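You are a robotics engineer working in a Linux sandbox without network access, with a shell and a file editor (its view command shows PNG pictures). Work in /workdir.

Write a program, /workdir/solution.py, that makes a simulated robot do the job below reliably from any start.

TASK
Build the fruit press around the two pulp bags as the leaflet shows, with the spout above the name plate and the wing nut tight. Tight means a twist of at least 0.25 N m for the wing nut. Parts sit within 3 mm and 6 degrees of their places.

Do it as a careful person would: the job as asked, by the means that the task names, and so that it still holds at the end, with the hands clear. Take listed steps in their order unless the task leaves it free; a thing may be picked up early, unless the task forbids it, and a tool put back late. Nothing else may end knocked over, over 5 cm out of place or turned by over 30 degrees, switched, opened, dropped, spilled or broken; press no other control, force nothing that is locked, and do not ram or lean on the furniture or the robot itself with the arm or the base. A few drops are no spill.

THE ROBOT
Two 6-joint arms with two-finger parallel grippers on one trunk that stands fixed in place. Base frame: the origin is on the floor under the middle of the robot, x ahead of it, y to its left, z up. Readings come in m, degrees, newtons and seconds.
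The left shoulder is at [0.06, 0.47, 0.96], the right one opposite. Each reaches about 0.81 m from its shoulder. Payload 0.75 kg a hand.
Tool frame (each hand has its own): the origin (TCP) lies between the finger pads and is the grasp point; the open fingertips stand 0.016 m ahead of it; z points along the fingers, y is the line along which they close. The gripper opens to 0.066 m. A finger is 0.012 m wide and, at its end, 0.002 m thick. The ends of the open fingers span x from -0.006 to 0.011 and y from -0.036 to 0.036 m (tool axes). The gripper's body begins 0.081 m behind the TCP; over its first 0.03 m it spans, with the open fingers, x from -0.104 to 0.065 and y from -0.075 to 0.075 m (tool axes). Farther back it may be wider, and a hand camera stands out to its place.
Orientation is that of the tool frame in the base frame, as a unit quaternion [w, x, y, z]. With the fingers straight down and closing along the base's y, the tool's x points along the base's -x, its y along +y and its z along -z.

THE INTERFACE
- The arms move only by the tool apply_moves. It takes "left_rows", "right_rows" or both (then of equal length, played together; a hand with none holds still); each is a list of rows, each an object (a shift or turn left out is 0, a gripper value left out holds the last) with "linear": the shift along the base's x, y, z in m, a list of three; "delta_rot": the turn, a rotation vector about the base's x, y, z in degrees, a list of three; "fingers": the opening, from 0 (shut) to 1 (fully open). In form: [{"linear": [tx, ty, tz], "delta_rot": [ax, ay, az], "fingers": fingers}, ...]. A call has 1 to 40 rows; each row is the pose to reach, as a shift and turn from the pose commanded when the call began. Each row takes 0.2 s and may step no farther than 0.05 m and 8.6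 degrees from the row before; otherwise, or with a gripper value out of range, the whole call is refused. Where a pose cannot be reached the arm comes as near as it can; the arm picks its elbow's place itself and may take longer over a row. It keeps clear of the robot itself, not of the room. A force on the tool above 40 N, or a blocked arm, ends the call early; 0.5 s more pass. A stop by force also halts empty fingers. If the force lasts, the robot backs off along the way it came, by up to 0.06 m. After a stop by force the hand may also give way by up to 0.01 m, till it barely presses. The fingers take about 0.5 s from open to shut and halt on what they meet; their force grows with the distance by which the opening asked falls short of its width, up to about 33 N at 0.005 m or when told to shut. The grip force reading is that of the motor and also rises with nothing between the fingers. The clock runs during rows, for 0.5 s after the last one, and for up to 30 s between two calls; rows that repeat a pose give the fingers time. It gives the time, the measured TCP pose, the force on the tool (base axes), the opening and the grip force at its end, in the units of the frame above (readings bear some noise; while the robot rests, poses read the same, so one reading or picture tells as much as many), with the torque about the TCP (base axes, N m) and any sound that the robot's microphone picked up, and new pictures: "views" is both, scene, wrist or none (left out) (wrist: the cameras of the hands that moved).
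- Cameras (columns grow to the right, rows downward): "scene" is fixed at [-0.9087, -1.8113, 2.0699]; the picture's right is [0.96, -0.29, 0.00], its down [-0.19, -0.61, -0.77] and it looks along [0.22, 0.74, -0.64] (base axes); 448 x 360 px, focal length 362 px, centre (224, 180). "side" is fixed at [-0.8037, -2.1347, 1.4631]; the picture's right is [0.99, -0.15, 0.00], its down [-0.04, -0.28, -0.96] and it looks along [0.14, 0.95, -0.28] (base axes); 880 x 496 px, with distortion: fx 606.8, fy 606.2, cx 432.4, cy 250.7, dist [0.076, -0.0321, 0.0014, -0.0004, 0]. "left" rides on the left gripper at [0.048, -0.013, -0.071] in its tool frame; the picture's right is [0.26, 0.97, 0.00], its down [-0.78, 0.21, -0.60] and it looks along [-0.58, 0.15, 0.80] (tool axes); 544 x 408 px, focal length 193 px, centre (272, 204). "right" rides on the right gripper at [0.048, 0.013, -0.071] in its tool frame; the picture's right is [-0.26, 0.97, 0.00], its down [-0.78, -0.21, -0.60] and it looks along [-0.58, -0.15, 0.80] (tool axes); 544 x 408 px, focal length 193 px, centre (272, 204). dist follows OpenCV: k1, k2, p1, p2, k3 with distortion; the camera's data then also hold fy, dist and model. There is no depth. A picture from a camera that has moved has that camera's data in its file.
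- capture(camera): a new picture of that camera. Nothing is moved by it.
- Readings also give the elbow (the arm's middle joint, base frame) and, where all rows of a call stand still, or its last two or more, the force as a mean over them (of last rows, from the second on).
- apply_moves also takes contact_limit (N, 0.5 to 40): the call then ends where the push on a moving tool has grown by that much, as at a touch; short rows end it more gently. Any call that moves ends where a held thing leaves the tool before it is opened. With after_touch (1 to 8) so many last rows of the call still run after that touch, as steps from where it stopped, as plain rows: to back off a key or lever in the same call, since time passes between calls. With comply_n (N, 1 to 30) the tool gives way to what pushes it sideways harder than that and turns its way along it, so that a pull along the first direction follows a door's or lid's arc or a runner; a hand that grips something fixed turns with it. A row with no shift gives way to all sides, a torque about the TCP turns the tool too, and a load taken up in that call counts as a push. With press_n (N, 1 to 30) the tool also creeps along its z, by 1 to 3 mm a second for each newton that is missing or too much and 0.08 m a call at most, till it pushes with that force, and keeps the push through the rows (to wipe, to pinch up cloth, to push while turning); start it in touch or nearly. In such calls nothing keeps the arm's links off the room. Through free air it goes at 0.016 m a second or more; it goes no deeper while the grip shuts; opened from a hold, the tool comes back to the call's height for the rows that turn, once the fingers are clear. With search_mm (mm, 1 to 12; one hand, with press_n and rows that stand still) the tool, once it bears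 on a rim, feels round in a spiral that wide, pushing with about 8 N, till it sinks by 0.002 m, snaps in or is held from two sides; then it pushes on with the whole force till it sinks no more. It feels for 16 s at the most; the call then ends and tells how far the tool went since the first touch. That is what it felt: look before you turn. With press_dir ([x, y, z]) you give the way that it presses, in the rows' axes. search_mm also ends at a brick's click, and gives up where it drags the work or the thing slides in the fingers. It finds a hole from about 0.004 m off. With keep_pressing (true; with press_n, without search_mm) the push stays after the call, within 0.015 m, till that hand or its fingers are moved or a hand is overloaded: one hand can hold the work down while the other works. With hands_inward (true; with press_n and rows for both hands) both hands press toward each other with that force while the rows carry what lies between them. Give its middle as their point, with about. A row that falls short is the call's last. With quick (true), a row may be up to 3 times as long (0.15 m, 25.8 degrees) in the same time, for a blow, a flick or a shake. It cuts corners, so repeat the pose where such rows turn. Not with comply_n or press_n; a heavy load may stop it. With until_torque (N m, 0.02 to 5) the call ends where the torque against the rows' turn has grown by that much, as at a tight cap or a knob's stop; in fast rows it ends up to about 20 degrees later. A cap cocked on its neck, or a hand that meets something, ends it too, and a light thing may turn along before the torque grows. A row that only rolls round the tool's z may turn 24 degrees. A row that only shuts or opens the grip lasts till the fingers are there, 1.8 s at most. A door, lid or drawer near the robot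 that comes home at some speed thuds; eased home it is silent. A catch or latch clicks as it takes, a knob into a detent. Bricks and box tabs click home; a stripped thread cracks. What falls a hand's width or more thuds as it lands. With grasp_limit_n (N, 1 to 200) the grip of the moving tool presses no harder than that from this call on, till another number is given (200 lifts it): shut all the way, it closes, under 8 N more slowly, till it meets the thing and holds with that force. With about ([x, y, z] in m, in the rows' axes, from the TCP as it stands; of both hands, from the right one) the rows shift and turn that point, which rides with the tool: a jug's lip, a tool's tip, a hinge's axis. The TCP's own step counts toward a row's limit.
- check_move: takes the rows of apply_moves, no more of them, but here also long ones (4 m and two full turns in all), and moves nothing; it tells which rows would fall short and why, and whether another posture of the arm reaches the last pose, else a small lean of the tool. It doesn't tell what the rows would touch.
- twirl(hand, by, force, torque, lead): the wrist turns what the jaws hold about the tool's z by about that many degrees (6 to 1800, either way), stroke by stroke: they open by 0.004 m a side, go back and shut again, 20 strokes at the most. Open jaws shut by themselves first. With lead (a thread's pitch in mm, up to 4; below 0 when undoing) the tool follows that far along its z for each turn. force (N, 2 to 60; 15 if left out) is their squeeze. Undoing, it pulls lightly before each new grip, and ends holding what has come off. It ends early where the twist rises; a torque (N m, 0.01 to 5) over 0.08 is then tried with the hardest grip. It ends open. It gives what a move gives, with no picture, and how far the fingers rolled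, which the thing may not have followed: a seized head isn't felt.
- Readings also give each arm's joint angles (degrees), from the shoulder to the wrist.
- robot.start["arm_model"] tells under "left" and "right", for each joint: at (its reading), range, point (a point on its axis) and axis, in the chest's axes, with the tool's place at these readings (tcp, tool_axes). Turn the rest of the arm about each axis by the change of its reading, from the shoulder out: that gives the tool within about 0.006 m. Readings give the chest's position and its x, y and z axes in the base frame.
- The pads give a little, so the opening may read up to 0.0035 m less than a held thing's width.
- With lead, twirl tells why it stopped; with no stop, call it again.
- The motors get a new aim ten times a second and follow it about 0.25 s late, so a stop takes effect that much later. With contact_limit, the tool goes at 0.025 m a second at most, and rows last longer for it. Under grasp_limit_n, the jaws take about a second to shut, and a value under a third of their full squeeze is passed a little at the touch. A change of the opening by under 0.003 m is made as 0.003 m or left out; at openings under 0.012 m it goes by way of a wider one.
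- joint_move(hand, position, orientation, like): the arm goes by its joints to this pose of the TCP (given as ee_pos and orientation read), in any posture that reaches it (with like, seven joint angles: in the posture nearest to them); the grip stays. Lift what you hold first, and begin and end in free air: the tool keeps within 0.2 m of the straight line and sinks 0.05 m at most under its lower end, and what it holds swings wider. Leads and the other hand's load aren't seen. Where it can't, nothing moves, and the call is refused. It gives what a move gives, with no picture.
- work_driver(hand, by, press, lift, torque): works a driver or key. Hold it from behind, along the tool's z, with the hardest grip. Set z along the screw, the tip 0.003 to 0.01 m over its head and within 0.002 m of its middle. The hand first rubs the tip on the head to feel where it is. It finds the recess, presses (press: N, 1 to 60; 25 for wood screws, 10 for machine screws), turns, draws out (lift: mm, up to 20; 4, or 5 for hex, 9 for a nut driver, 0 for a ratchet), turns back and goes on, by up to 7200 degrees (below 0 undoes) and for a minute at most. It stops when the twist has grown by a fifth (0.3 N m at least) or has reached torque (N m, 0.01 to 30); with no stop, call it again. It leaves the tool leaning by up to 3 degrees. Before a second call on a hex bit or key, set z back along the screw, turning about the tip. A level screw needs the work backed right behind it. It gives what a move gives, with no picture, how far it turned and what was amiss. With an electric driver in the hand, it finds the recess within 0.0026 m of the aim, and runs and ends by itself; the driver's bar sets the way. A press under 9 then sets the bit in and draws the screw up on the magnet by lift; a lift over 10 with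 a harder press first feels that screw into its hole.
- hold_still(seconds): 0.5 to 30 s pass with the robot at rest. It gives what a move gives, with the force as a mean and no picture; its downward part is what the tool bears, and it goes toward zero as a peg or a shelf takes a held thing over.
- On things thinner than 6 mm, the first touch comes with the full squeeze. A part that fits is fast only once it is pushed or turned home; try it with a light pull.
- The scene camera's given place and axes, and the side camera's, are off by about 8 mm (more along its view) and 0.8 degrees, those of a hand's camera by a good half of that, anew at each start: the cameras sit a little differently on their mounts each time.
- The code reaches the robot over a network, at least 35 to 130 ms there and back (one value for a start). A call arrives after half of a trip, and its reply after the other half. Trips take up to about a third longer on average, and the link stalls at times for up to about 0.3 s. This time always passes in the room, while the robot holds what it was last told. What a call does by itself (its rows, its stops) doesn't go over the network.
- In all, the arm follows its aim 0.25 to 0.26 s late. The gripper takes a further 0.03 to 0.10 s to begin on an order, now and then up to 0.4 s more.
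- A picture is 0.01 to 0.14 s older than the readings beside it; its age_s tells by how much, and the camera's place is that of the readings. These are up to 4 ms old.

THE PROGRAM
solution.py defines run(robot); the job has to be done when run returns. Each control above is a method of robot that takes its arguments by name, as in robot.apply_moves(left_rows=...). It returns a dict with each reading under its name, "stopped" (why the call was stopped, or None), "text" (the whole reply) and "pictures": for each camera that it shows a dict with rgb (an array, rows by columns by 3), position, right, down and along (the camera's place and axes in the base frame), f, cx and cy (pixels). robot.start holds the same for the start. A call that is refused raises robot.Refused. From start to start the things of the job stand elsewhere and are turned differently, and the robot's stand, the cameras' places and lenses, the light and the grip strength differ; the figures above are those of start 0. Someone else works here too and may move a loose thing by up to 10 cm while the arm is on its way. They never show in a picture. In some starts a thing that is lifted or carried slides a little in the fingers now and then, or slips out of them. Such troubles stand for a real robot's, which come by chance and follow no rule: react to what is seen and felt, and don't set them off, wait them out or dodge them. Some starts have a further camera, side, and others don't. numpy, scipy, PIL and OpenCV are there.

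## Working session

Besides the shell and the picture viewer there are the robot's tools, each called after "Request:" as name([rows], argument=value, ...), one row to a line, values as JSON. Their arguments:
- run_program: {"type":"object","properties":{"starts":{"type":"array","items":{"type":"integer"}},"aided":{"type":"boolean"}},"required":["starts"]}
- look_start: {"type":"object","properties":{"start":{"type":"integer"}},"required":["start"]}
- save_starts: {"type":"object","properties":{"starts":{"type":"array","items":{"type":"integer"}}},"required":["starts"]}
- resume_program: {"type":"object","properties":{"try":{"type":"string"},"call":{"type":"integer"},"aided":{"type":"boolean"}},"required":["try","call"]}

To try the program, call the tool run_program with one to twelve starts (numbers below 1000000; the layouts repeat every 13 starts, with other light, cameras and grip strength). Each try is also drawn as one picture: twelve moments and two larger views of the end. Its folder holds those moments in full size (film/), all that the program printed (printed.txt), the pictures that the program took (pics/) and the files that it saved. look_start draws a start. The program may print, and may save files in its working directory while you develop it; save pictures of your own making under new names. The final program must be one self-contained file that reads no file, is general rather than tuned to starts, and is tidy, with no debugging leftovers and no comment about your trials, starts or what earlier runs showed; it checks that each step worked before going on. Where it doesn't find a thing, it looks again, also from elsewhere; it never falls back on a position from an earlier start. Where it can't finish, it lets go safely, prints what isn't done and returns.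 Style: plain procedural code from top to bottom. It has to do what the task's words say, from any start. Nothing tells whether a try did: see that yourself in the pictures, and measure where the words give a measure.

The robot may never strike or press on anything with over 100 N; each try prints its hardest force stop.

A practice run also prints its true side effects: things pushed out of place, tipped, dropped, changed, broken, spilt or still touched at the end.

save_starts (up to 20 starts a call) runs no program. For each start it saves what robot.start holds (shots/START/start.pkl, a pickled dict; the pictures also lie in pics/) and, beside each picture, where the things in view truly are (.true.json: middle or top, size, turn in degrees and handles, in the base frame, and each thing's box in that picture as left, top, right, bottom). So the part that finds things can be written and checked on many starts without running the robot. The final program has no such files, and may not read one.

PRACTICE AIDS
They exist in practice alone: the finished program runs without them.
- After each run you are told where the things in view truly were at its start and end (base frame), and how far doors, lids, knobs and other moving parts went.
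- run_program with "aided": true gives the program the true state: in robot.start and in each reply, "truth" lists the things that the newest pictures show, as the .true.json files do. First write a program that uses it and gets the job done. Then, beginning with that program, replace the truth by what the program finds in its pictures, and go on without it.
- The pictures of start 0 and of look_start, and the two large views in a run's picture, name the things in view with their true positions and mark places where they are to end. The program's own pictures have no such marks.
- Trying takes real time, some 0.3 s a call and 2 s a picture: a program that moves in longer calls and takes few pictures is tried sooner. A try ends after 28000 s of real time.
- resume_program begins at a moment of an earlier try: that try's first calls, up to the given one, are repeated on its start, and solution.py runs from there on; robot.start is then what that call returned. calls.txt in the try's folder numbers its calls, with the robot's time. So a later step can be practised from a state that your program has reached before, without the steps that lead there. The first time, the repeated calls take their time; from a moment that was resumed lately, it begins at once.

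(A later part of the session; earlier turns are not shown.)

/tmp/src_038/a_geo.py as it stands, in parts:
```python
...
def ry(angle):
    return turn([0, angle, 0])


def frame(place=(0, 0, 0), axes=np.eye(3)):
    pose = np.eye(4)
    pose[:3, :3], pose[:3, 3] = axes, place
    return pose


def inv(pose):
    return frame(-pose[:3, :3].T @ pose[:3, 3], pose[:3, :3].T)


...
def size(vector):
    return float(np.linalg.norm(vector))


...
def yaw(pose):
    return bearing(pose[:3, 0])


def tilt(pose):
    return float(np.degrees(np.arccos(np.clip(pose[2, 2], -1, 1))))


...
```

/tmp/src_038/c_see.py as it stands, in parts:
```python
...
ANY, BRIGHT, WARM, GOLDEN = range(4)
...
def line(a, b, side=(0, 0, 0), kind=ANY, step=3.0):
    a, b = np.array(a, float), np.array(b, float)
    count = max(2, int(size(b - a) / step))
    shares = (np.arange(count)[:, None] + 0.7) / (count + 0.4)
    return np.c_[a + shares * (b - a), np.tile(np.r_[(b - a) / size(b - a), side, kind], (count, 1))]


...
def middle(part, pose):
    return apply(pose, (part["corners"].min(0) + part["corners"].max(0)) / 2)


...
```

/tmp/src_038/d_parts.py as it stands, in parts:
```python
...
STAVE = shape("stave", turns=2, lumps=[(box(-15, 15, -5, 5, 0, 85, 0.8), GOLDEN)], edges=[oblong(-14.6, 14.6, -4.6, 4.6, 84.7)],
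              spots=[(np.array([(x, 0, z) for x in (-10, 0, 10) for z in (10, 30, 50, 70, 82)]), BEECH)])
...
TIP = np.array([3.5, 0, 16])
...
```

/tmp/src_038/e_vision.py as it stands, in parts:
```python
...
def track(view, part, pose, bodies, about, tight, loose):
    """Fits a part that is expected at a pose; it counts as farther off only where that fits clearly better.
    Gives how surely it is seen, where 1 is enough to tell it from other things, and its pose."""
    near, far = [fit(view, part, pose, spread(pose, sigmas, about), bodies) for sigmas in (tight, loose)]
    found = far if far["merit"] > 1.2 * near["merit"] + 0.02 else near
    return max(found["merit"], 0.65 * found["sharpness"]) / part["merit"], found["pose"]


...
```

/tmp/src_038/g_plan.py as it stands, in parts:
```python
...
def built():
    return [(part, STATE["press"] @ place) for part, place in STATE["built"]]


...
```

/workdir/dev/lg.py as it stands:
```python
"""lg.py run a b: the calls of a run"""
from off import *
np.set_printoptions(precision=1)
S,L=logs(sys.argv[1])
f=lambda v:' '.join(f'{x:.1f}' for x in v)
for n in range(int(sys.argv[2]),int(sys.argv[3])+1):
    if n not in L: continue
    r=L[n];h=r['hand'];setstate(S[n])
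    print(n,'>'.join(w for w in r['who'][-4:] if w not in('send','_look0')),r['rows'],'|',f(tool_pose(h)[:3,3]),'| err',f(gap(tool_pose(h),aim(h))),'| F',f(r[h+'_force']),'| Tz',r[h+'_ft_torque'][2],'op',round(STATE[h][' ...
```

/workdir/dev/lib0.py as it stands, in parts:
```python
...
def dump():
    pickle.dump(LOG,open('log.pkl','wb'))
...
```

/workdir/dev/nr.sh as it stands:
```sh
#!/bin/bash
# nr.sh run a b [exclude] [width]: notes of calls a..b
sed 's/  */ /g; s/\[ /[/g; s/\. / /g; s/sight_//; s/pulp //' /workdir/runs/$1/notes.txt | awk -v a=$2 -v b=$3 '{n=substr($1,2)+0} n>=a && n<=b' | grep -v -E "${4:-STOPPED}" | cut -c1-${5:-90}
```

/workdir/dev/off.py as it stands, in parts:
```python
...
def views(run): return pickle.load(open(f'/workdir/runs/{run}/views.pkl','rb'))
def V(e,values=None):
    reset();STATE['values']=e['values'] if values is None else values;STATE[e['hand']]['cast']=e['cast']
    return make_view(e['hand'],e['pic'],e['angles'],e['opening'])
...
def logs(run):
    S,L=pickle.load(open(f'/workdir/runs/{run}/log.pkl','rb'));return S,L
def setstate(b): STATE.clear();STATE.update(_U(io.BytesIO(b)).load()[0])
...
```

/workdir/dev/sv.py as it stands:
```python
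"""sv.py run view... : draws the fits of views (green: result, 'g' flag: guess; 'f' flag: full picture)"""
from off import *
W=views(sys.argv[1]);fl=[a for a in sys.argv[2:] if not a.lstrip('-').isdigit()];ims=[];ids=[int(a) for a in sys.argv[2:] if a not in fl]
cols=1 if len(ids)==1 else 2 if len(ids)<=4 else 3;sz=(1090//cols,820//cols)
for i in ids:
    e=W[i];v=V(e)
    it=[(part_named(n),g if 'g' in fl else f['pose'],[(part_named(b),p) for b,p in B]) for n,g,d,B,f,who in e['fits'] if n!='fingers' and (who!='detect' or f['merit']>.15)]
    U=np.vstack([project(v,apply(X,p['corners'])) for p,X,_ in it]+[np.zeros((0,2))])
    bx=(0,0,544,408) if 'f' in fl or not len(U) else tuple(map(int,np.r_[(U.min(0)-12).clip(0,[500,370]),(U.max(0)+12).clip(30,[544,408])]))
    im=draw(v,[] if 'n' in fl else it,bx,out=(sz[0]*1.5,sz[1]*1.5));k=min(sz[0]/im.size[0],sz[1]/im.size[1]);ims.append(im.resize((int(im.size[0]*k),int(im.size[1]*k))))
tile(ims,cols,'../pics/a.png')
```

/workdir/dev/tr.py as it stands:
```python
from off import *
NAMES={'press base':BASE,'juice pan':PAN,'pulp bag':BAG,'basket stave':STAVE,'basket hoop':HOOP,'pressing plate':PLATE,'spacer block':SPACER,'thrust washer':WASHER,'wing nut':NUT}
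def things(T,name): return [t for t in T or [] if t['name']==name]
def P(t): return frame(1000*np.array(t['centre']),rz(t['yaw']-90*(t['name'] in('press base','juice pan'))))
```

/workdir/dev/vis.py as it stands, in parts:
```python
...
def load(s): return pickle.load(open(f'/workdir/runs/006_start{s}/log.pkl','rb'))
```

```bash
cd /workdir/dev; ./nr.sh 038_start63 395 445 "STOPPED" 80 | awk '!/load stave/ || ++k%2'; python lg.py 038_start63 420 432 | cut -c1-150; echo; ./nr.sh 038_start63 760 790 "STOPPED" 80 | awk '!/load stave/ || ++k%2';  python lg.py 038_start63 772 776 | cut -c1-150
```

```text
[396 v71] load stave 0.26 0.34 [0.5 -0.1 -0.3 0.2 -0.2 0.1]
[396 v71] press base 0.39 0.55 [-0.2 -0.3 -0.1 0 0 -0.1]
[396 v71] miss [0.4 0.4 -0.6 -0.1 -0 -0.1]
[402 v72] load stave 0.23 0.36 [-0.9 -5.3 0 -2.7 0.3 0 ]
[402 v72] press base 0.39 0.56 [0 -0.2 0.2 -0 -0.2 0.2]
[402 v72] miss [1.6 7.4 -6.6 7.6 -1.5 0.3]
[407 v73] load stave 0.20 0.31 [-0.6 -4.1 3.3 -0.7 0.1 -0 ]
[407 v73] press base 0.40 0.57 [-0.3 0.2 -0.2 -0 -0.2 0.3]
[407 v73] miss [1.7 9.1 -5.7 5.5 -1.4 0.3]
[413 v74] load stave 0.21 0.33 [-0.4 -5 3.7 -0.7 -0.2 -0.1]
[413 v74] press base 0.40 0.57 [-0.1 -0.3 0.3 0 -0.1 0.2]
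[413 v74] miss [1.4 10.4 -5.4 7.8 -0.9 0.1]
[419 v75] load stave 0.20 0.31 [-0.3 -5.7 1.6 -2 -0.1 -0 ]
[419 v75] press base 0.43 0.61 [-0.3 0.4 0 0.1 -0.1 -0.5]
[419 v75] miss [1.3 10.4 -6.6 7.1 -0.7 -0.2]
[423 v76] load stave 0.13 0.23 [-0.3 -3.2 -0.5 -2.8 0.2 -0.1]
[423 v76] down 6 [-1.9 -12.4 13 -18.4 2.2 0.2]
[425 v76] MISHAP stopped in row 2 (right hand): the force on the tool passed its
[427 v76] room -13.61
[431 v76] TEXT heard: thud
[431 v76] MISHAP stopped in row 13 (right hand): the held thing left the tool; t
[437 v77] find_press base 0.43 0.57 [0.4 -0.7 -1 -0 -0.2 -0.3]
[438 v78] check_seat stave 0.02 0.16 [0 -1.9 -0.5 3.3 -0.1 0.3]
[438 v78] check_seat stave 0.07 0.25 [7.5 -0.9 3.1 8.1 19.8 8.7]
[438 v78] SITS stave 0.40 [7.5 -0.9 3.1 8.1 19.8 8.7]
[441 v79] check_seat stave 0.05 0.32 [0.5 -1 0 1.7 0.8 0.1]
[441 v79] check_seat stave 0.09 0.18 [2.7 -4.3 0.6 15.6 12 -18.6]
[441 v79] SITS stave 0.29 [2.7 -4.3 0.6 15.6 12 -18.6]
[441 v79] loose stave 0.10 0.19 [1 0.5 0 -0 0 -1.5]
[441 v79] loose stave 0.16 0.32 [4.3 9.4 6.6 5.7 10.1 -0.4]
[441 v79] loose stave 0.19 0.42 [1.6 -2.2 0.1 -0 -0 1 ]
[441 v79] loose stave 0.18 0.40 [1.7 -2.3 0.3 -0.6 -0.2 0.7]
[441 v79] MISHAP the stave does not sit at its place
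420 lower>sink>move 9 | 330.0 -81.6 875.2 | err 1.4 7.7 8.0 1.5 -0.4 0.3 | F 1.4 7.8 20.6 | Tz -0.02 op 28.8
421 lower>sink>shake 13 | 329.5 -82.1 870.0 | err 0.9 7.1 2.8 1.2 -0.2 0.0 | F 1.5 6.4 16.5 | Tz 0.03 op 28.8
422 lower>sink>shake 13 | 328.9 -83.7 869.3 | err 1.2 8.6 4.9 1.3 -0.6 0.5 | F 0.6 7.5 19.1 | Tz 0.02 op 28.8
423 <genexpr>>lower>look>look 1 | 328.9 -83.7 869.3 | err 1.2 8.6 4.9 1.3 -0.5 0.5 | F 1.5 7.2 19.0 | Tz -0.01 op 28.8
424 line_up>settle>move 12 | 333.0 -74.1 890.2 | err 4.8 19.3 20.8 3.1 -2.9 2.0 | F 7.7 18.9 26.3 | Tz 0.37 op 28.8
425 line_up>settle>shake 13 | 331.7 -71.8 891.7 | err 0.0 0.0 0.0 0.0 0.0 0.0 | F 0.5 0.5 -0.2 | Tz -0.02 op 28.8
426 persist>let_off>fingers 6 | 333.1 -71.7 891.9 | err 1.4 0.1 0.2 -0.1 -0.3 -0.1 | F 2.4 3.0 0.4 | Tz 0.02 op 28.8
427 let_off>rise>move 6 | 333.4 -72.1 917.8 | err 1.7 -0.3 1.1 -0.1 -0.3 -0.2 | F 1.8 2.2 -0.8 | Tz 0.08 op 28.8
428 put_down>travel>move 13 | 335.4 -73.0 1048.0 | err 3.8 -1.2 1.2 0.1 -0.2 -0.6 | F 0.0 -0.3 0.5 | Tz 0.06 op 28.8
429 put_down>travel>move 22 | 274.5 -305.4 1048.9 | err 1.9 2.0 1.4 -0.1 -0.1 -0.2 | F 4.7 2.9 1.4 | Tz -0.09 op 28.8
430 put_down>travel>move 5 | 270.1 -321.7 1048.1 | err -0.8 -1.1 1.9 0.0 -0.1 -0.2 | F -2.9 -1.1 -1.5 | Tz -0.04 op 28.8
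431 put_down>travel>move 18 | 270.8 -320.7 860.4 | err 0.0 0.0 0.0 0.0 0.0 0.0 | F 0.7 -0.4 1.8 | Tz 0.01 op 0.0
432 persist>let_off>fingers 6 | 270.3 -321.0 860.7 | err -0.5 -0.3 0.2 0.0 0.1 0.0 | F -2.5 -0.2 -1.0 | Tz -0.03 op 0.0

[763 v147] load stave 0.35 0.70 [0 -0 -0.2 -0.1 -0 0 ]
[763 v147] down 6 [3.2 0.5 7.5 0.5 -0.7 -0.1]
[769 v148] load stave 0.34 0.67 [0.1 0.1 -0.1 0.1 -0.1 -0.1]
[769 v148] press base 0.40 0.57 [-0.2 -0.5 -0.1 0 0.1 -0.1]
[769 v148] miss [1.1 -1.9 0.9 -0.1 -0.2 -0.3]
[773 v149] load stave 0.29 0.66 [0.1 -0.2 0 -0.1 -0.1 -0.1]
[773 v149] press base 0.34 0.48 [-0 -0 -0.2 0 0 0 ]
[773 v149] miss [-2.9 -26.2 1 -16.8 2.1 -0.1]
[775 v149] MISHAP stopped in row 3 (right hand): the force on the tool passed it
[777 v149] room -19.21
[782 v150] load stave 0.37 0.40 [0.1 -0 0.3 -0 -0.2 0.1]
772 line_up>settle>shake 13 | 315.1 -188.0 882.3 | err -0.3 -0.0 -0.2 -0.0 -0.0 0.1 | F 1.6 -0.2 -1.2 | Tz 0.0 op 28.8
773 work_down>line_up>look>look 1 | 315.1 -187.9 882.4 | err -0.3 0.1 -0.1 -0.0 -0.0 0.1 | F 1.3 -0.1 -1.6 | Tz 0.0 op 28.8
774 line_up>settle>move 8 | 315.6 -195.1 900.7 | err 0.5 -5.5 13.5 -0.2 -0.2 -0.8 | F -12.8 -18.6 13.7 | Tz 0.62 op 28.8
775 line_up>settle>shake 13 | 316.3 -196.0 902.4 | err 0.0 0.0 0.0 0.0 0.0 0.0 | F -5.1 -8.6 3.5 | Tz 0.41 op 28.8
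776 persist>let_off>fingers 6 | 317.5 -197.4 903.4 | err 1.2 -1.5 1.0 -0.3 -0.1 -0.2 | F -3.8 -9.8 2.7 | Tz 0.39 op 28.8
```

```bash
cd /workdir/dev; ./nr.sh 038_start63 370 397 "STOPPED|press|miss" 80;  ./nr.sh 038_start63 735 800 "STOPPED|press|miss" 80 | tail -22; python sv.py 038_start63 68 69 71 72 73 76 147 149 150
```

```text
[370 v67] check_seat stave 0.40 0.47 [0.6 -0.2 0.9 0.3 -0.4 -0.6]
[370 v67] check_seat stave 0.44 0.52 [4 1.1 -2.4 1.8 -5.4 1.6]
[370 v67] SITS stave 1.01 [0.6 -0.2 0.9 0.3 -0.4 -0.6]
[370 v67] STEP 6 stave 1064.40
[375 v68] loose stave 0.61 0.64 [-2 0.6 1 -0.1 0 -0.7]
[375 v68] loose stave 0.62 0.65 [-1.9 0.3 1.4 -0.4 -0.4 -0.9]
[383 v69] load stave 0.60 0.66 [1.4 0.2 1 0 -0.4 0.1]
[383 v69] load stave 0.60 0.67 [1.5 0.2 0.9 -0 -0.3 0.1]
[383 v69] room 6.16
[391 v70] load stave 0.20 0.27 [1 0.6 -3.3 -0.2 -0.2 0 ]
[391 v70] load stave 0.24 0.34 [-0 12.4 -1.1 4.8 0.3 -0.2]
[396 v71] load stave 0.26 0.34 [0.5 -0.1 -0.3 0.2 -0.2 0.1]
[396 v71] load stave 0.27 0.35 [0.1 -0.3 -0.8 0.8 -0.2 0.2]
[749 v144] load stave 0.33 0.67 [0.2 -0.1 -0.4 -0.1 -0.1 -0.1]
[749 v144] load stave 0.33 0.67 [0.2 0.1 -1.2 -0.2 -0.1 -0.2]
[754 v145] load stave 0.34 0.68 [0.1 0 -0.2 -0 -0.1 -0 ]
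[754 v145] load stave 0.35 0.68 [0.3 0.1 -0.8 -0.1 -0.2 -0 ]
[759 v146] load stave 0.31 0.68 [0.1 -0.1 -0 -0 -0 -0.1]
[759 v146] load stave 0.31 0.68 [0.2 -0.1 -0.1 -0.1 -0.2 -0.1]
[763 v147] load stave 0.35 0.70 [0 -0 -0.2 -0.1 -0 0 ]
[763 v147] load stave 0.35 0.70 [0.1 -0 -0.4 -0.2 -0.1 0 ]
[763 v147] down 6 [3.2 0.5 7.5 0.5 -0.7 -0.1]
[769 v148] load stave 0.34 0.67 [0.1 0.1 -0.1 0.1 -0.1 -0.1]
[769 v148] load stave 0.34 0.67 [0.2 0.1 -0.3 -0 -0.1 -0.1]
[773 v149] load stave 0.29 0.66 [0.1 -0.2 0 -0.1 -0.1 -0.1]
[773 v149] load stave 0.68 0.70 [3.1 26.1 -1.2 16.8 -2 -0 ]
[775 v149] MISHAP stopped in row 3 (right hand): the force on the tool passed it
[777 v149] room -19.21
[782 v150] load stave 0.37 0.40 [0.1 -0 0.3 -0 -0.2 0.1]
[782 v150] load stave 0.56 0.59 [-23.7 2.9 9.7 2.2 15.9 -0.4]
[791 v151] loose stave 0.55 0.56 [-1.7 1.3 -1.9 0.1 -0.3 1.5]
[791 v151] loose stave 0.62 0.64 [-0.4 0.8 -2.7 -0.2 -0.6 0.8]
[798 v152] load stave 0.64 0.66 [0.9 -0.5 -0.6 -0.1 0 0.1]
[798 v152] load stave 0.71 0.73 [1.6 -0.8 -2.2 -0 1.4 -0.3]
[798 v152] room 5.42
```

View /workdir/pics/a.png

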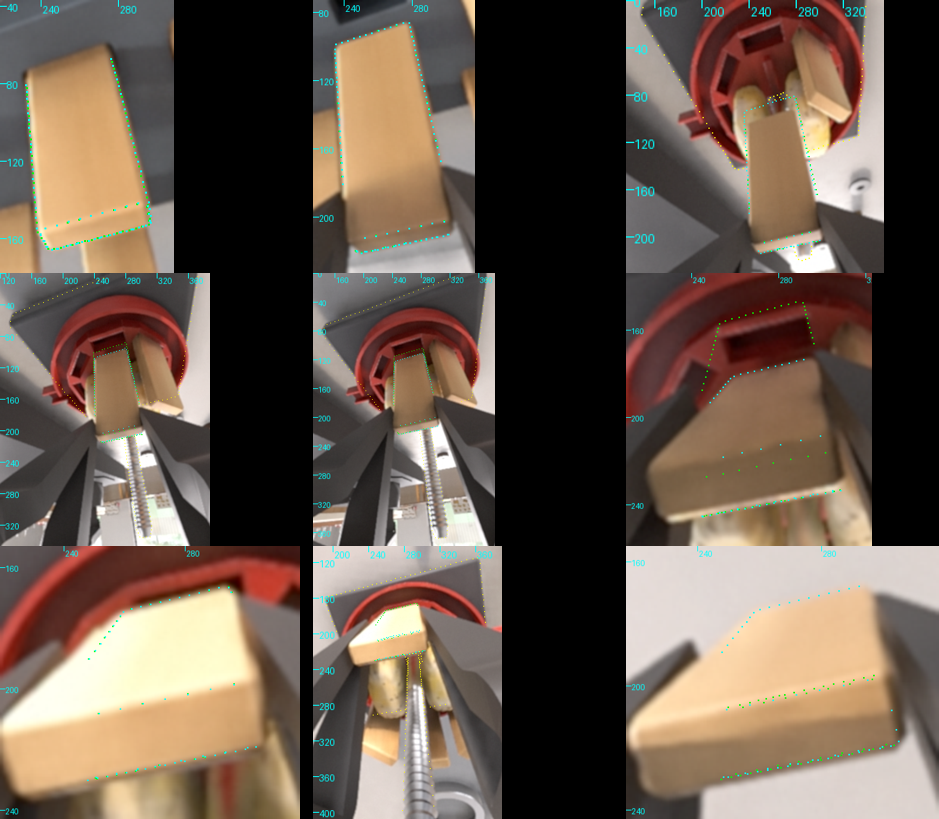

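```bash
cd /workdir/dev; cat r10.py | head -20; python r10.py 038_start63 'basket stave' 376 424 | cut -c1-130;  ./nr.sh 038_start63 715 746 "STOPPED|press|miss" 80 | tail -9; python r10.py 038_start63 'basket stave' 724 750 | cut -c1-130
```

```text
"""r10.py run name a b: true track of a thing (nearest to the hand) in the world, against the belief"""
from tr import *
np.set_printoptions(precision=0)
run,name=sys.argv[1:3];S,L=logs(run);last=None
for n in range(int(sys.argv[3]),int(sys.argv[4])+1):
    r=L[n];h=r['hand'];setstate(S[n]);T=things(r.get('truth'),name)
    if not T: continue
    t=min(T,key=lambda t:size(P(t)[:3,3]-tool_pose(h)[:3,3]))
    X=P(t);s=f"{X[:3,3]} yaw {yaw(X):.0f} tilt {t['tilt']}"
    ld=STATE[h]['load']
    if ld: Y=tool_pose(h)@ld[1];G=inv(ld[1]);s+=f" | {middle(ld[0],Y)} {tilt(Y):.0f} tip {apply(G,TIP)} lean {180-tilt(G):.0f}"
    w=[w for w in r['who'] if w not in('send','_look0','move','_move0','shake','fingers')]
    if s!=last and w[-1] not in('travel','settle','rise'): print(n,w[-1][:9],s.replace('  ',' ').replace('  ',' ').replace('. ',' '),f"op {STATE[h]['opening']:.0f}");last=s
379 sink [ 577 -380 798.] yaw -85 tilt 0 op 44
381 close_on [ 578 -381 799.] yaw -85 tilt 0 | [ 568 -387 798.] 0 tip [-0 -2 73.] lean 28 op 29
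382 pick_up [ 578 -380 839.] yaw -85 tilt 0 | [ 568 -387 838.] 0 tip [-0 -2 73.] lean 28 op 29
383 look [ 578 -380 839.] yaw -85 tilt 0 | [ 569 -386 839.] 1 tip [ 0 -3 72.] lean 28 op 29
391 look [335 -91 917.] yaw 173 tilt 5 | [330 -90 919.] 0 tip [ 1 -2 76.] lean 27 op 29
396 look [333 -92 920.] yaw 173 tilt 5 | [329 -92 922.] 0 tip [ 1 -2 76.] lean 28 op 29
402 look [334 -92 850.] yaw 172 tilt 7 | [329 -93 852.] 8 tip [ 1 -1 75.] lean 19 op 29
407 look [334 -94 850.] yaw 173 tilt 5 | [328 -96 851.] 6 tip [ 0 -3 71.] lean 14 op 29
413 look [334 -93 850.] yaw 173 tilt 8 | [328 -96 851.] 8 tip [ 0 -4 64.] lean 7 op 29
419 look [334 -93 850.] yaw 173 tilt 8 | [328 -96 852.] 7 tip [ 0 -5 58.] lean 1 op 29
420 sink [336 -85 848.] yaw 173 tilt 20 | [330 -83 844.] 2 tip [ 0 -5 58.] lean 1 op 29
421 sink [336 -84 848.] yaw 173 tilt 21 | [330 -83 838.] 1 tip [ 0 -5 58.] lean 1 op 29
422 sink [335 -85 849.] yaw 173 tilt 20 | [329 -85 838.] 1 tip [ 0 -5 58.] lean 1 op 29
423 look [335 -85 849.] yaw 173 tilt 20 | [328 -90 846.] 19 tip [-0 -8 52.] lean 20 op 29
[727 v140] load stave 0.24 0.40 [0.6 2.4 1.6 0.8 -0.2 -0 ]
[727 v140] load stave 0.31 0.57 [0.8 5 3.7 5.3 -0.7 -0.1]
[733 v141] load stave 0.25 0.51 [1.2 8.1 1.3 4.6 -0.7 -0 ]
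[733 v141] load stave 0.31 0.68 [1 6.7 5.9 8.4 -1.1 0 ]
[737 v142] load stave 0.22 0.42 [-0 1.8 3.2 -0.9 0.4 0 ]
[737 v142] load stave 0.33 0.63 [1.9 14.4 9.9 13.4 -1.6 0.2]
[737 v142] down 6 [0.9 10.6 7.4 12.6 -0.8 -0.2]
[743 v143] load stave 0.11 0.21 [0.8 5.5 0.7 3.1 -0.4 -0 ]
[743 v143] load stave 0.32 0.66 [2.6 16.7 -1.8 14.9 -2.2 -0.1]
727 look [ 323 -184 849.] yaw -7 tilt 9 | [ 315 -188 847.] 5 tip [-0 -3 67.] lean 15 op 29
733 look [ 322 -183 850.] yaw -7 tilt 8 | [ 315 -183 845.] 5 tip [-0 -6 66.] lean 10 op 29
734 sink [ 323 -188 848.] yaw -7 tilt 15 | [ 315 -191 834.] 1 tip [-0 -6 66.] lean 10 op 29
735 sink [ 322 -189 848.] yaw -7 tilt 16 | [ 315 -192 833.] 1 tip [-0 -6 66.] lean 10 op 29
736 sink [ 323 -188 848.] yaw -8 tilt 15 | [ 315 -191 833.] 1 tip [-0 -6 66.] lean 10 op 29
737 look [ 323 -188 848.] yaw -8 tilt 15 | [ 316 -187 842.] 13 tip [-0 -6 59.] lean 3 op 29
743 look [ 323 -182 855.] yaw -8 tilt 17 | [ 317 -180 842.] 15 tip [-0 -7 65.] lean 18 op 29
749 look [ 323 -186 860.] yaw -7 tilt 2 | [ 317 -187 846.] 0 tip [-0 -7 65.] lean 18 op 29
```

```bash
cd /workdir/dev; ./nr.sh 038_start63 700 722 "STOPPED|press|miss" 80 | tail -6; python r10.py 038_start63 'basket stave' 695 722 | cut -c1-130 | tail -3; grep -n "CHANNELS =" -B2 -A2 ../src/c_see.py; cat > t9.py <<'E'
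"""held staves: edge kinds compared"""
from tr import *
import off
R=[]
ST2=dict(STAVE,lumps=[(STAVE['lumps'][0][0],ANY)])
for run in sys.argv[2:]:
  S,L=logs(run)
  for i,e in enumerate(views(run)):
    F=[x for x in e['fits'] if x[5]=='sight_load' and x[0]=='stave']
    if not F: continue
    v=V(e);setstate(S[e['call']-1]);g=F[0][1];T=things(e['truth'],'basket stave')
    if not T: continue
    t=min(T,key=lambda t:size(P(t)[:3,3]-middle(STAVE,g)));row=[run[-2:],i,e['who'],g[2,3]-750,t['tilt']]
    A=v['tool']@frame(TIP)
    for part in (STAVE,ST2):
      for d in (0,6):
        s,p=track(v,part,A@frame(axes=ry(d*(-1)**i))@inv(A)@g,built(),A,[1.2,.5,1,.7,1.2,.7],[6,.5,6,1,12,1]);row.append((s,tilt(p),p[:3,3]))
    R.append(row)
pickle.dump(R,open(sys.argv[1],'wb'))
E
time (python t9.py /tmp/A 038_start{63,46,47,49} & python t9.py /tmp/B 038_start{59,60,61,64}; wait); cat > t9b.py <<'E'
import pickle,numpy as np
np.set_printoptions(precision=2,suppress=True)
R=sum([pickle.load(open(f,'rb')) for f in('/tmp/A','/tmp/B')],[])
for name,sel in (('pick',lambda r:r[2]=='pick_up'),('high',lambda r:r[2]=='line_up' and r[3]>80),('low',lambda r:r[2]=='line_up' and r[3]<=80),('lower',lambda r:r[2]=='lower')):
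    X=[r for r in R if sel(r)];print(name,len(X))
    for k in range(5,len(R[0]),2):
        d=np.array([np.linalg.norm(r[k][2]-r[k+1][2]) for r in X]);te=np.array([abs(r[k][1]-r[4]) for r in X])
        print('  sure',np.percentile([r[k][0] for r in X],[0,5,50]),'tilt err>2:',(te>2).sum(),'mean',te.mean().round(2),'after a 6 deg pivot off>2mm:',(d>2).sum(),'>4mm',(d>4).sum(),'vs first',np.percentile([np.linalg.norm(r[k][2]-r[5][2]) for r in X],[50,95]))
E
python t9b.py
```

```text
[711 v137] load stave 0.19 0.51 [-0 -0.9 -0 -0.6 -0.2 -0.1]
[711 v137] load stave 0.19 0.51 [0.2 -0.8 -0.3 -0.8 -0.4 -0 ]
[717 v138] load stave 0.30 0.53 [-0.5 5.4 0.7 2.8 0.4 0 ]
[717 v138] load stave 0.30 0.54 [-0.5 5.6 0.6 2.7 0.6 0 ]
[722 v139] load stave 0.18 0.47 [1.2 6.5 1 3.7 -0.7 -0 ]
[722 v139] load stave 0.17 0.41 [0.2 1.9 1.2 1 -0.1 0.2]
711 look [ 325 -180 922.] yaw -7 tilt 6 | [ 317 -188 921.] 1 tip [-0 0 71.] lean 27 op 29
717 look [ 326 -181 850.] yaw -7 tilt 4 | [ 319 -184 849.] 3 tip [ 0 -2 71.] lean 24 op 29
722 look [ 326 -182 850.] yaw -7 tilt 6 | [ 318 -184 847.] 4 tip [ 0 -4 70.] lean 20 op 29
3-# An edge is a row of point, direction, side and kind. On its side it is brighter, warmer or yellower, as its kind says.
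4-ANY, BRIGHT, WARM, GOLDEN = range(4)
5:CHANNELS = np.float32([[0.6, 0.3, 0.1], [1, -0.2, -0.8], [0, 1.6, -1.5]])
6-
7-
pick 68
  sure [0.95 1.38 1.74] tilt err>2: 2 mean 3.85 after a 6 deg pivot off>2mm: 3 >4mm 0 vs first [0. 0.]
  sure [1.16 1.62 1.87] tilt err>2: 2 mean 3.88 after a 6 deg pivot off>2mm: 15 >4mm 11 vs first [0.52 1.31]
high 98
  sure [0.51 0.7  1.16] tilt err>2: 9 mean 2.62 after a 6 deg pivot off>2mm: 76 >4mm 66 vs first [0. 0.]
  sure [0.91 1.19 1.63] tilt err>2: 6 mean 2.43 after a 6 deg pivot off>2mm: 42 >4mm 28 vs first [0.87 8.01]
low 219
  sure [0.75 0.91 1.36] tilt err>2: 5 mean 2.37 after a 6 deg pivot off>2mm: 21 >4mm 7 vs first [0. 0.]
  sure [0.83 1.17 1.72] tilt err>2: 9 mean 2.42 after a 6 deg pivot off>2mm: 115 >4mm 77 vs first [0.27 1.2 ]
lower 143
  sure [0.77 0.91 1.23] tilt err>2: 8 mean 3.19 after a 6 deg pivot off>2mm: 84 >4mm 45 vs first [0. 0.]
  sure [0.98 1.21 1.6 ] tilt err>2: 6 mean 3.38 after a 6 deg pivot off>2mm: 113 >4mm 76 vs first [0.48 3.72]
real	4m10.131s
user	7m56.478s
sys	0m2.611s
```

```bash
cd /workdir/dev; grep -n "def line" -A12 ../src/c_see.py; grep -n "def silhouette" -A16 ../src/c_see.py; python - <<'E'
s=open('t9.py').read()
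s=s.replace("ST2=dict(STAVE,lumps=[(STAVE['lumps'][0][0],ANY)])","""mk=lambda kind,step:dict(STAVE,edges=np.vstack([STAVE['edges']]+[line((-14,y,0.6),(14,y,0.6),(0,0,1),kind,step) for y in (-4.9,4.9)]))
ST2,ST3=mk(GOLDEN,1.0),mk(ANY,1.0)""").replace("(STAVE,ST2)","(STAVE,ST2,ST3)").replace("    if not F: continue\n","    if not F or i%3==0: continue\n")
open('t9.py','w').write(s)
E
time (python t9.py /tmp/A 038_start{63,46,47} & python t9.py /tmp/B 038_start{59,61,64}; wait); python t9b.py
```

```text
8:def line(a, b, side=(0, 0, 0), kind=ANY, step=3.0):
9-    a, b = np.array(a, float), np.array(b, float)
10-    count = max(2, int(size(b - a) / step))
11-    shares = (np.arange(count)[:, None] + 0.7) / (count + 0.4)
12-    return np.c_[a + shares * (b - a), np.tile(np.r_[(b - a) / size(b - a), side, kind], (count, 1))]
13-
14-
15-def circle(radius, z, outward=0, kind=ANY, count=48, notch=0):
16-    angles = np.radians(notch + (360 - 2 * notch) * (np.arange(count) + 0.5) / count)
17-    c, s, o = np.cos(angles), np.sin(angles), np.zeros(count)
18-    return np.c_[radius * c, radius * s, o + z, -s, c, o, outward * c, outward * s, o, o + kind]
19-
20-
72:def silhouette(corners, eye, kind):
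73-    """The edges that bound a convex body as seen from the eye."""
74-    rays = corners - eye
75-    rays /= np.linalg.norm(rays, axis=1)[:, None]
76-    ahead = rays.max(0) + rays.min(0)
77-    across = np.linalg.svd(ahead[None])[2][1:]
78-    flat = rays @ across.T / np.maximum(rays @ ahead / size(ahead), 0.02)[:, None]
79-    order = cv2.convexHull(flat.astype(np.float32), returnPoints=False)[:, 0]
80-    following = np.roll(order, -1)
81-    ends = np.r_[0, np.cumsum(np.linalg.norm(rays[following] - rays[order], axis=1))]
82-    count = int(np.clip(ends[-1] * 60, 24, 110))
83-    position = np.interp((np.arange(count) + 0.5) / count * ends[-1], ends, np.arange(len(ends)))
84-    a, b = corners[order[position.astype(int)]], corners[following[position.astype(int)]]
85-    points = a + (position % 1)[:, None] * (b - a)
86-    inward = np.cross(b - a, points - eye)
87-    inward *= np.sign((inward * (corners.mean(0) - points)).sum(1))[:, None]
88-    along, inward = [v / np.linalg.norm(v, axis=1)[:, None] for v in (b - a, inward)]
pick 34
  sure [0.95 1.32 1.73] tilt err>2: 2 mean 7.2 after a 6 deg pivot off>2mm: 1 >4mm 0 vs first [0. 0.]
  sure [0.95 1.44 1.86] tilt err>2: 2 mean 7.2 after a 6 deg pivot off>2mm: 0 >4mm 0 vs first [0.03 0.07]
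  sure [0.95 1.41 1.87] tilt err>2: 2 mean 7.21 after a 6 deg pivot off>2mm: 1 >4mm 0 vs first [0.06 0.15]
high 50
  sure [0.51 0.66 1.13] tilt err>2: 7 mean 1.03 after a 6 deg pivot off>2mm: 41 >4mm 35 vs first [0. 0.]
  sure [0.55 0.69 1.  ] tilt err>2: 4 mean 0.83 after a 6 deg pivot off>2mm: 21 >4mm 20 vs first [0.08 6.07]
  sure [0.71 0.77 1.27] tilt err>2: 3 mean 1.45 after a 6 deg pivot off>2mm: 9 >4mm 8 vs first [0.29 8.61]
low 108
  sure [0.75 0.91 1.34] tilt err>2: 4 mean 4.2 after a 6 deg pivot off>2mm: 13 >4mm 4 vs first [0. 0.]
  sure [0.55 1.02 1.48] tilt err>2: 4 mean 4.17 after a 6 deg pivot off>2mm: 18 >4mm 4 vs first [0.03 0.21]
  sure [0.7  1.02 1.46] tilt err>2: 4 mean 4.16 after a 6 deg pivot off>2mm: 16 >4mm 3 vs first [0.24 0.48]
lower 70
  sure [0.79 0.89 1.18] tilt err>2: 4 mean 3.26 after a 6 deg pivot off>2mm: 42 >4mm 22 vs first [0. 0.]
  sure [0.82 0.91 1.18] tilt err>2: 4 mean 3.25 after a 6 deg pivot off>2mm: 39 >4mm 20 vs first [0.   0.48]
  sure [0.78 0.89 1.2 ] tilt err>2: 4 mean 3.25 after a 6 deg pivot off>2mm: 39 >4mm 20 vs first [0.   0.57]
real	3m13.948s
user	6m3.422s
sys	0m1.790s
```

```bash
cd /workdir/dev; cat > t10.py <<'E'
"""pan hover views: scores of the eight turns, the true one first"""
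from tr import *
for run in sys.argv[1:]:
  for i,e in enumerate(views(run)):
    F=[x for x in e['fits'] if x[5]=='sight_loose' and x[0]=='pan'];T=things(e['truth'],'juice pan')
    if not F or not T: continue
    y=yaw(P(T[0]));N=sorted(F[:16:2],key=lambda x:round((yaw(x[1])-y)/45)%8)
    print(run[-2:],i,e['who'][:5],round((yaw(F[0][1])-y)/45)%8,*[f"{100*x[4]['merit']:.0f}/{100*x[4]['sharpness']:.0f}" for x in N])
E
python t10.py 038_start{45,46,47,49,51,58,60,64} 036_start{46,51}; python sv.py 038_start46 33 36 39 f
```

```text
45 37 pick_ 0 81/89 69/76 68/75 68/75 75/82 77/85 72/79 77/85
46 33 pick_ 0 50/77 49/70 52/75 48/75 47/73 45/65 50/73 45/70
46 36 pick_ 2 72/82 64/76 56/66 56/66 63/71 57/68 56/66 63/74
46 39 pick_ 0 44/76 45/70 46/72 44/70 44/73 42/64 46/71 44/69
47 33 pick_ 0 83/87 71/75 71/75 71/74 77/81 80/84 70/74 80/84
49 31 pick_ 0 81/88 70/75 69/74 69/75 76/82 78/84 68/73 79/84
51 29 pick_ 0 52/80 52/76 53/78 51/76 51/78 48/71 51/76 49/74
51 32 pick_ 2 83/91 76/84 67/74 68/74 75/82 68/74 66/73 76/83
51 35 pick_ 0 60/81 58/75 60/79 56/77 58/78 55/71 60/79 55/76
58 33 pick_ 0 81/87 67/72 66/71 67/73 73/79 75/81 66/71 76/82
60 31 pick_ 0 4/9 3/7 4/7 3/7 4/8 2/6 3/6 4/9
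60 34 close 0 91/93 77/79 74/76 74/76 82/84 73/75 73/75 82/84
60 36 pick_ 0 81/90 69/77 68/76 68/76 74/83 77/86 67/74 77/86
64 32 pick_ 0 63/83 60/78 64/82 60/81 60/79 55/72 63/81 58/78
64 35 pick_ 2 86/91 80/85 68/73 71/75 78/83 71/76 68/72 79/84
64 38 pick_ 0 81/86 71/75 70/75 71/75 75/80 79/85 70/74 80/85
46 44 pick_ 0 76/83 63/70 63/70 62/68 68/75 70/77 64/70 70/77
51 32 pick_ 0 80/87 68/74 69/75 68/74 75/81 76/83 72/78 76/83
```

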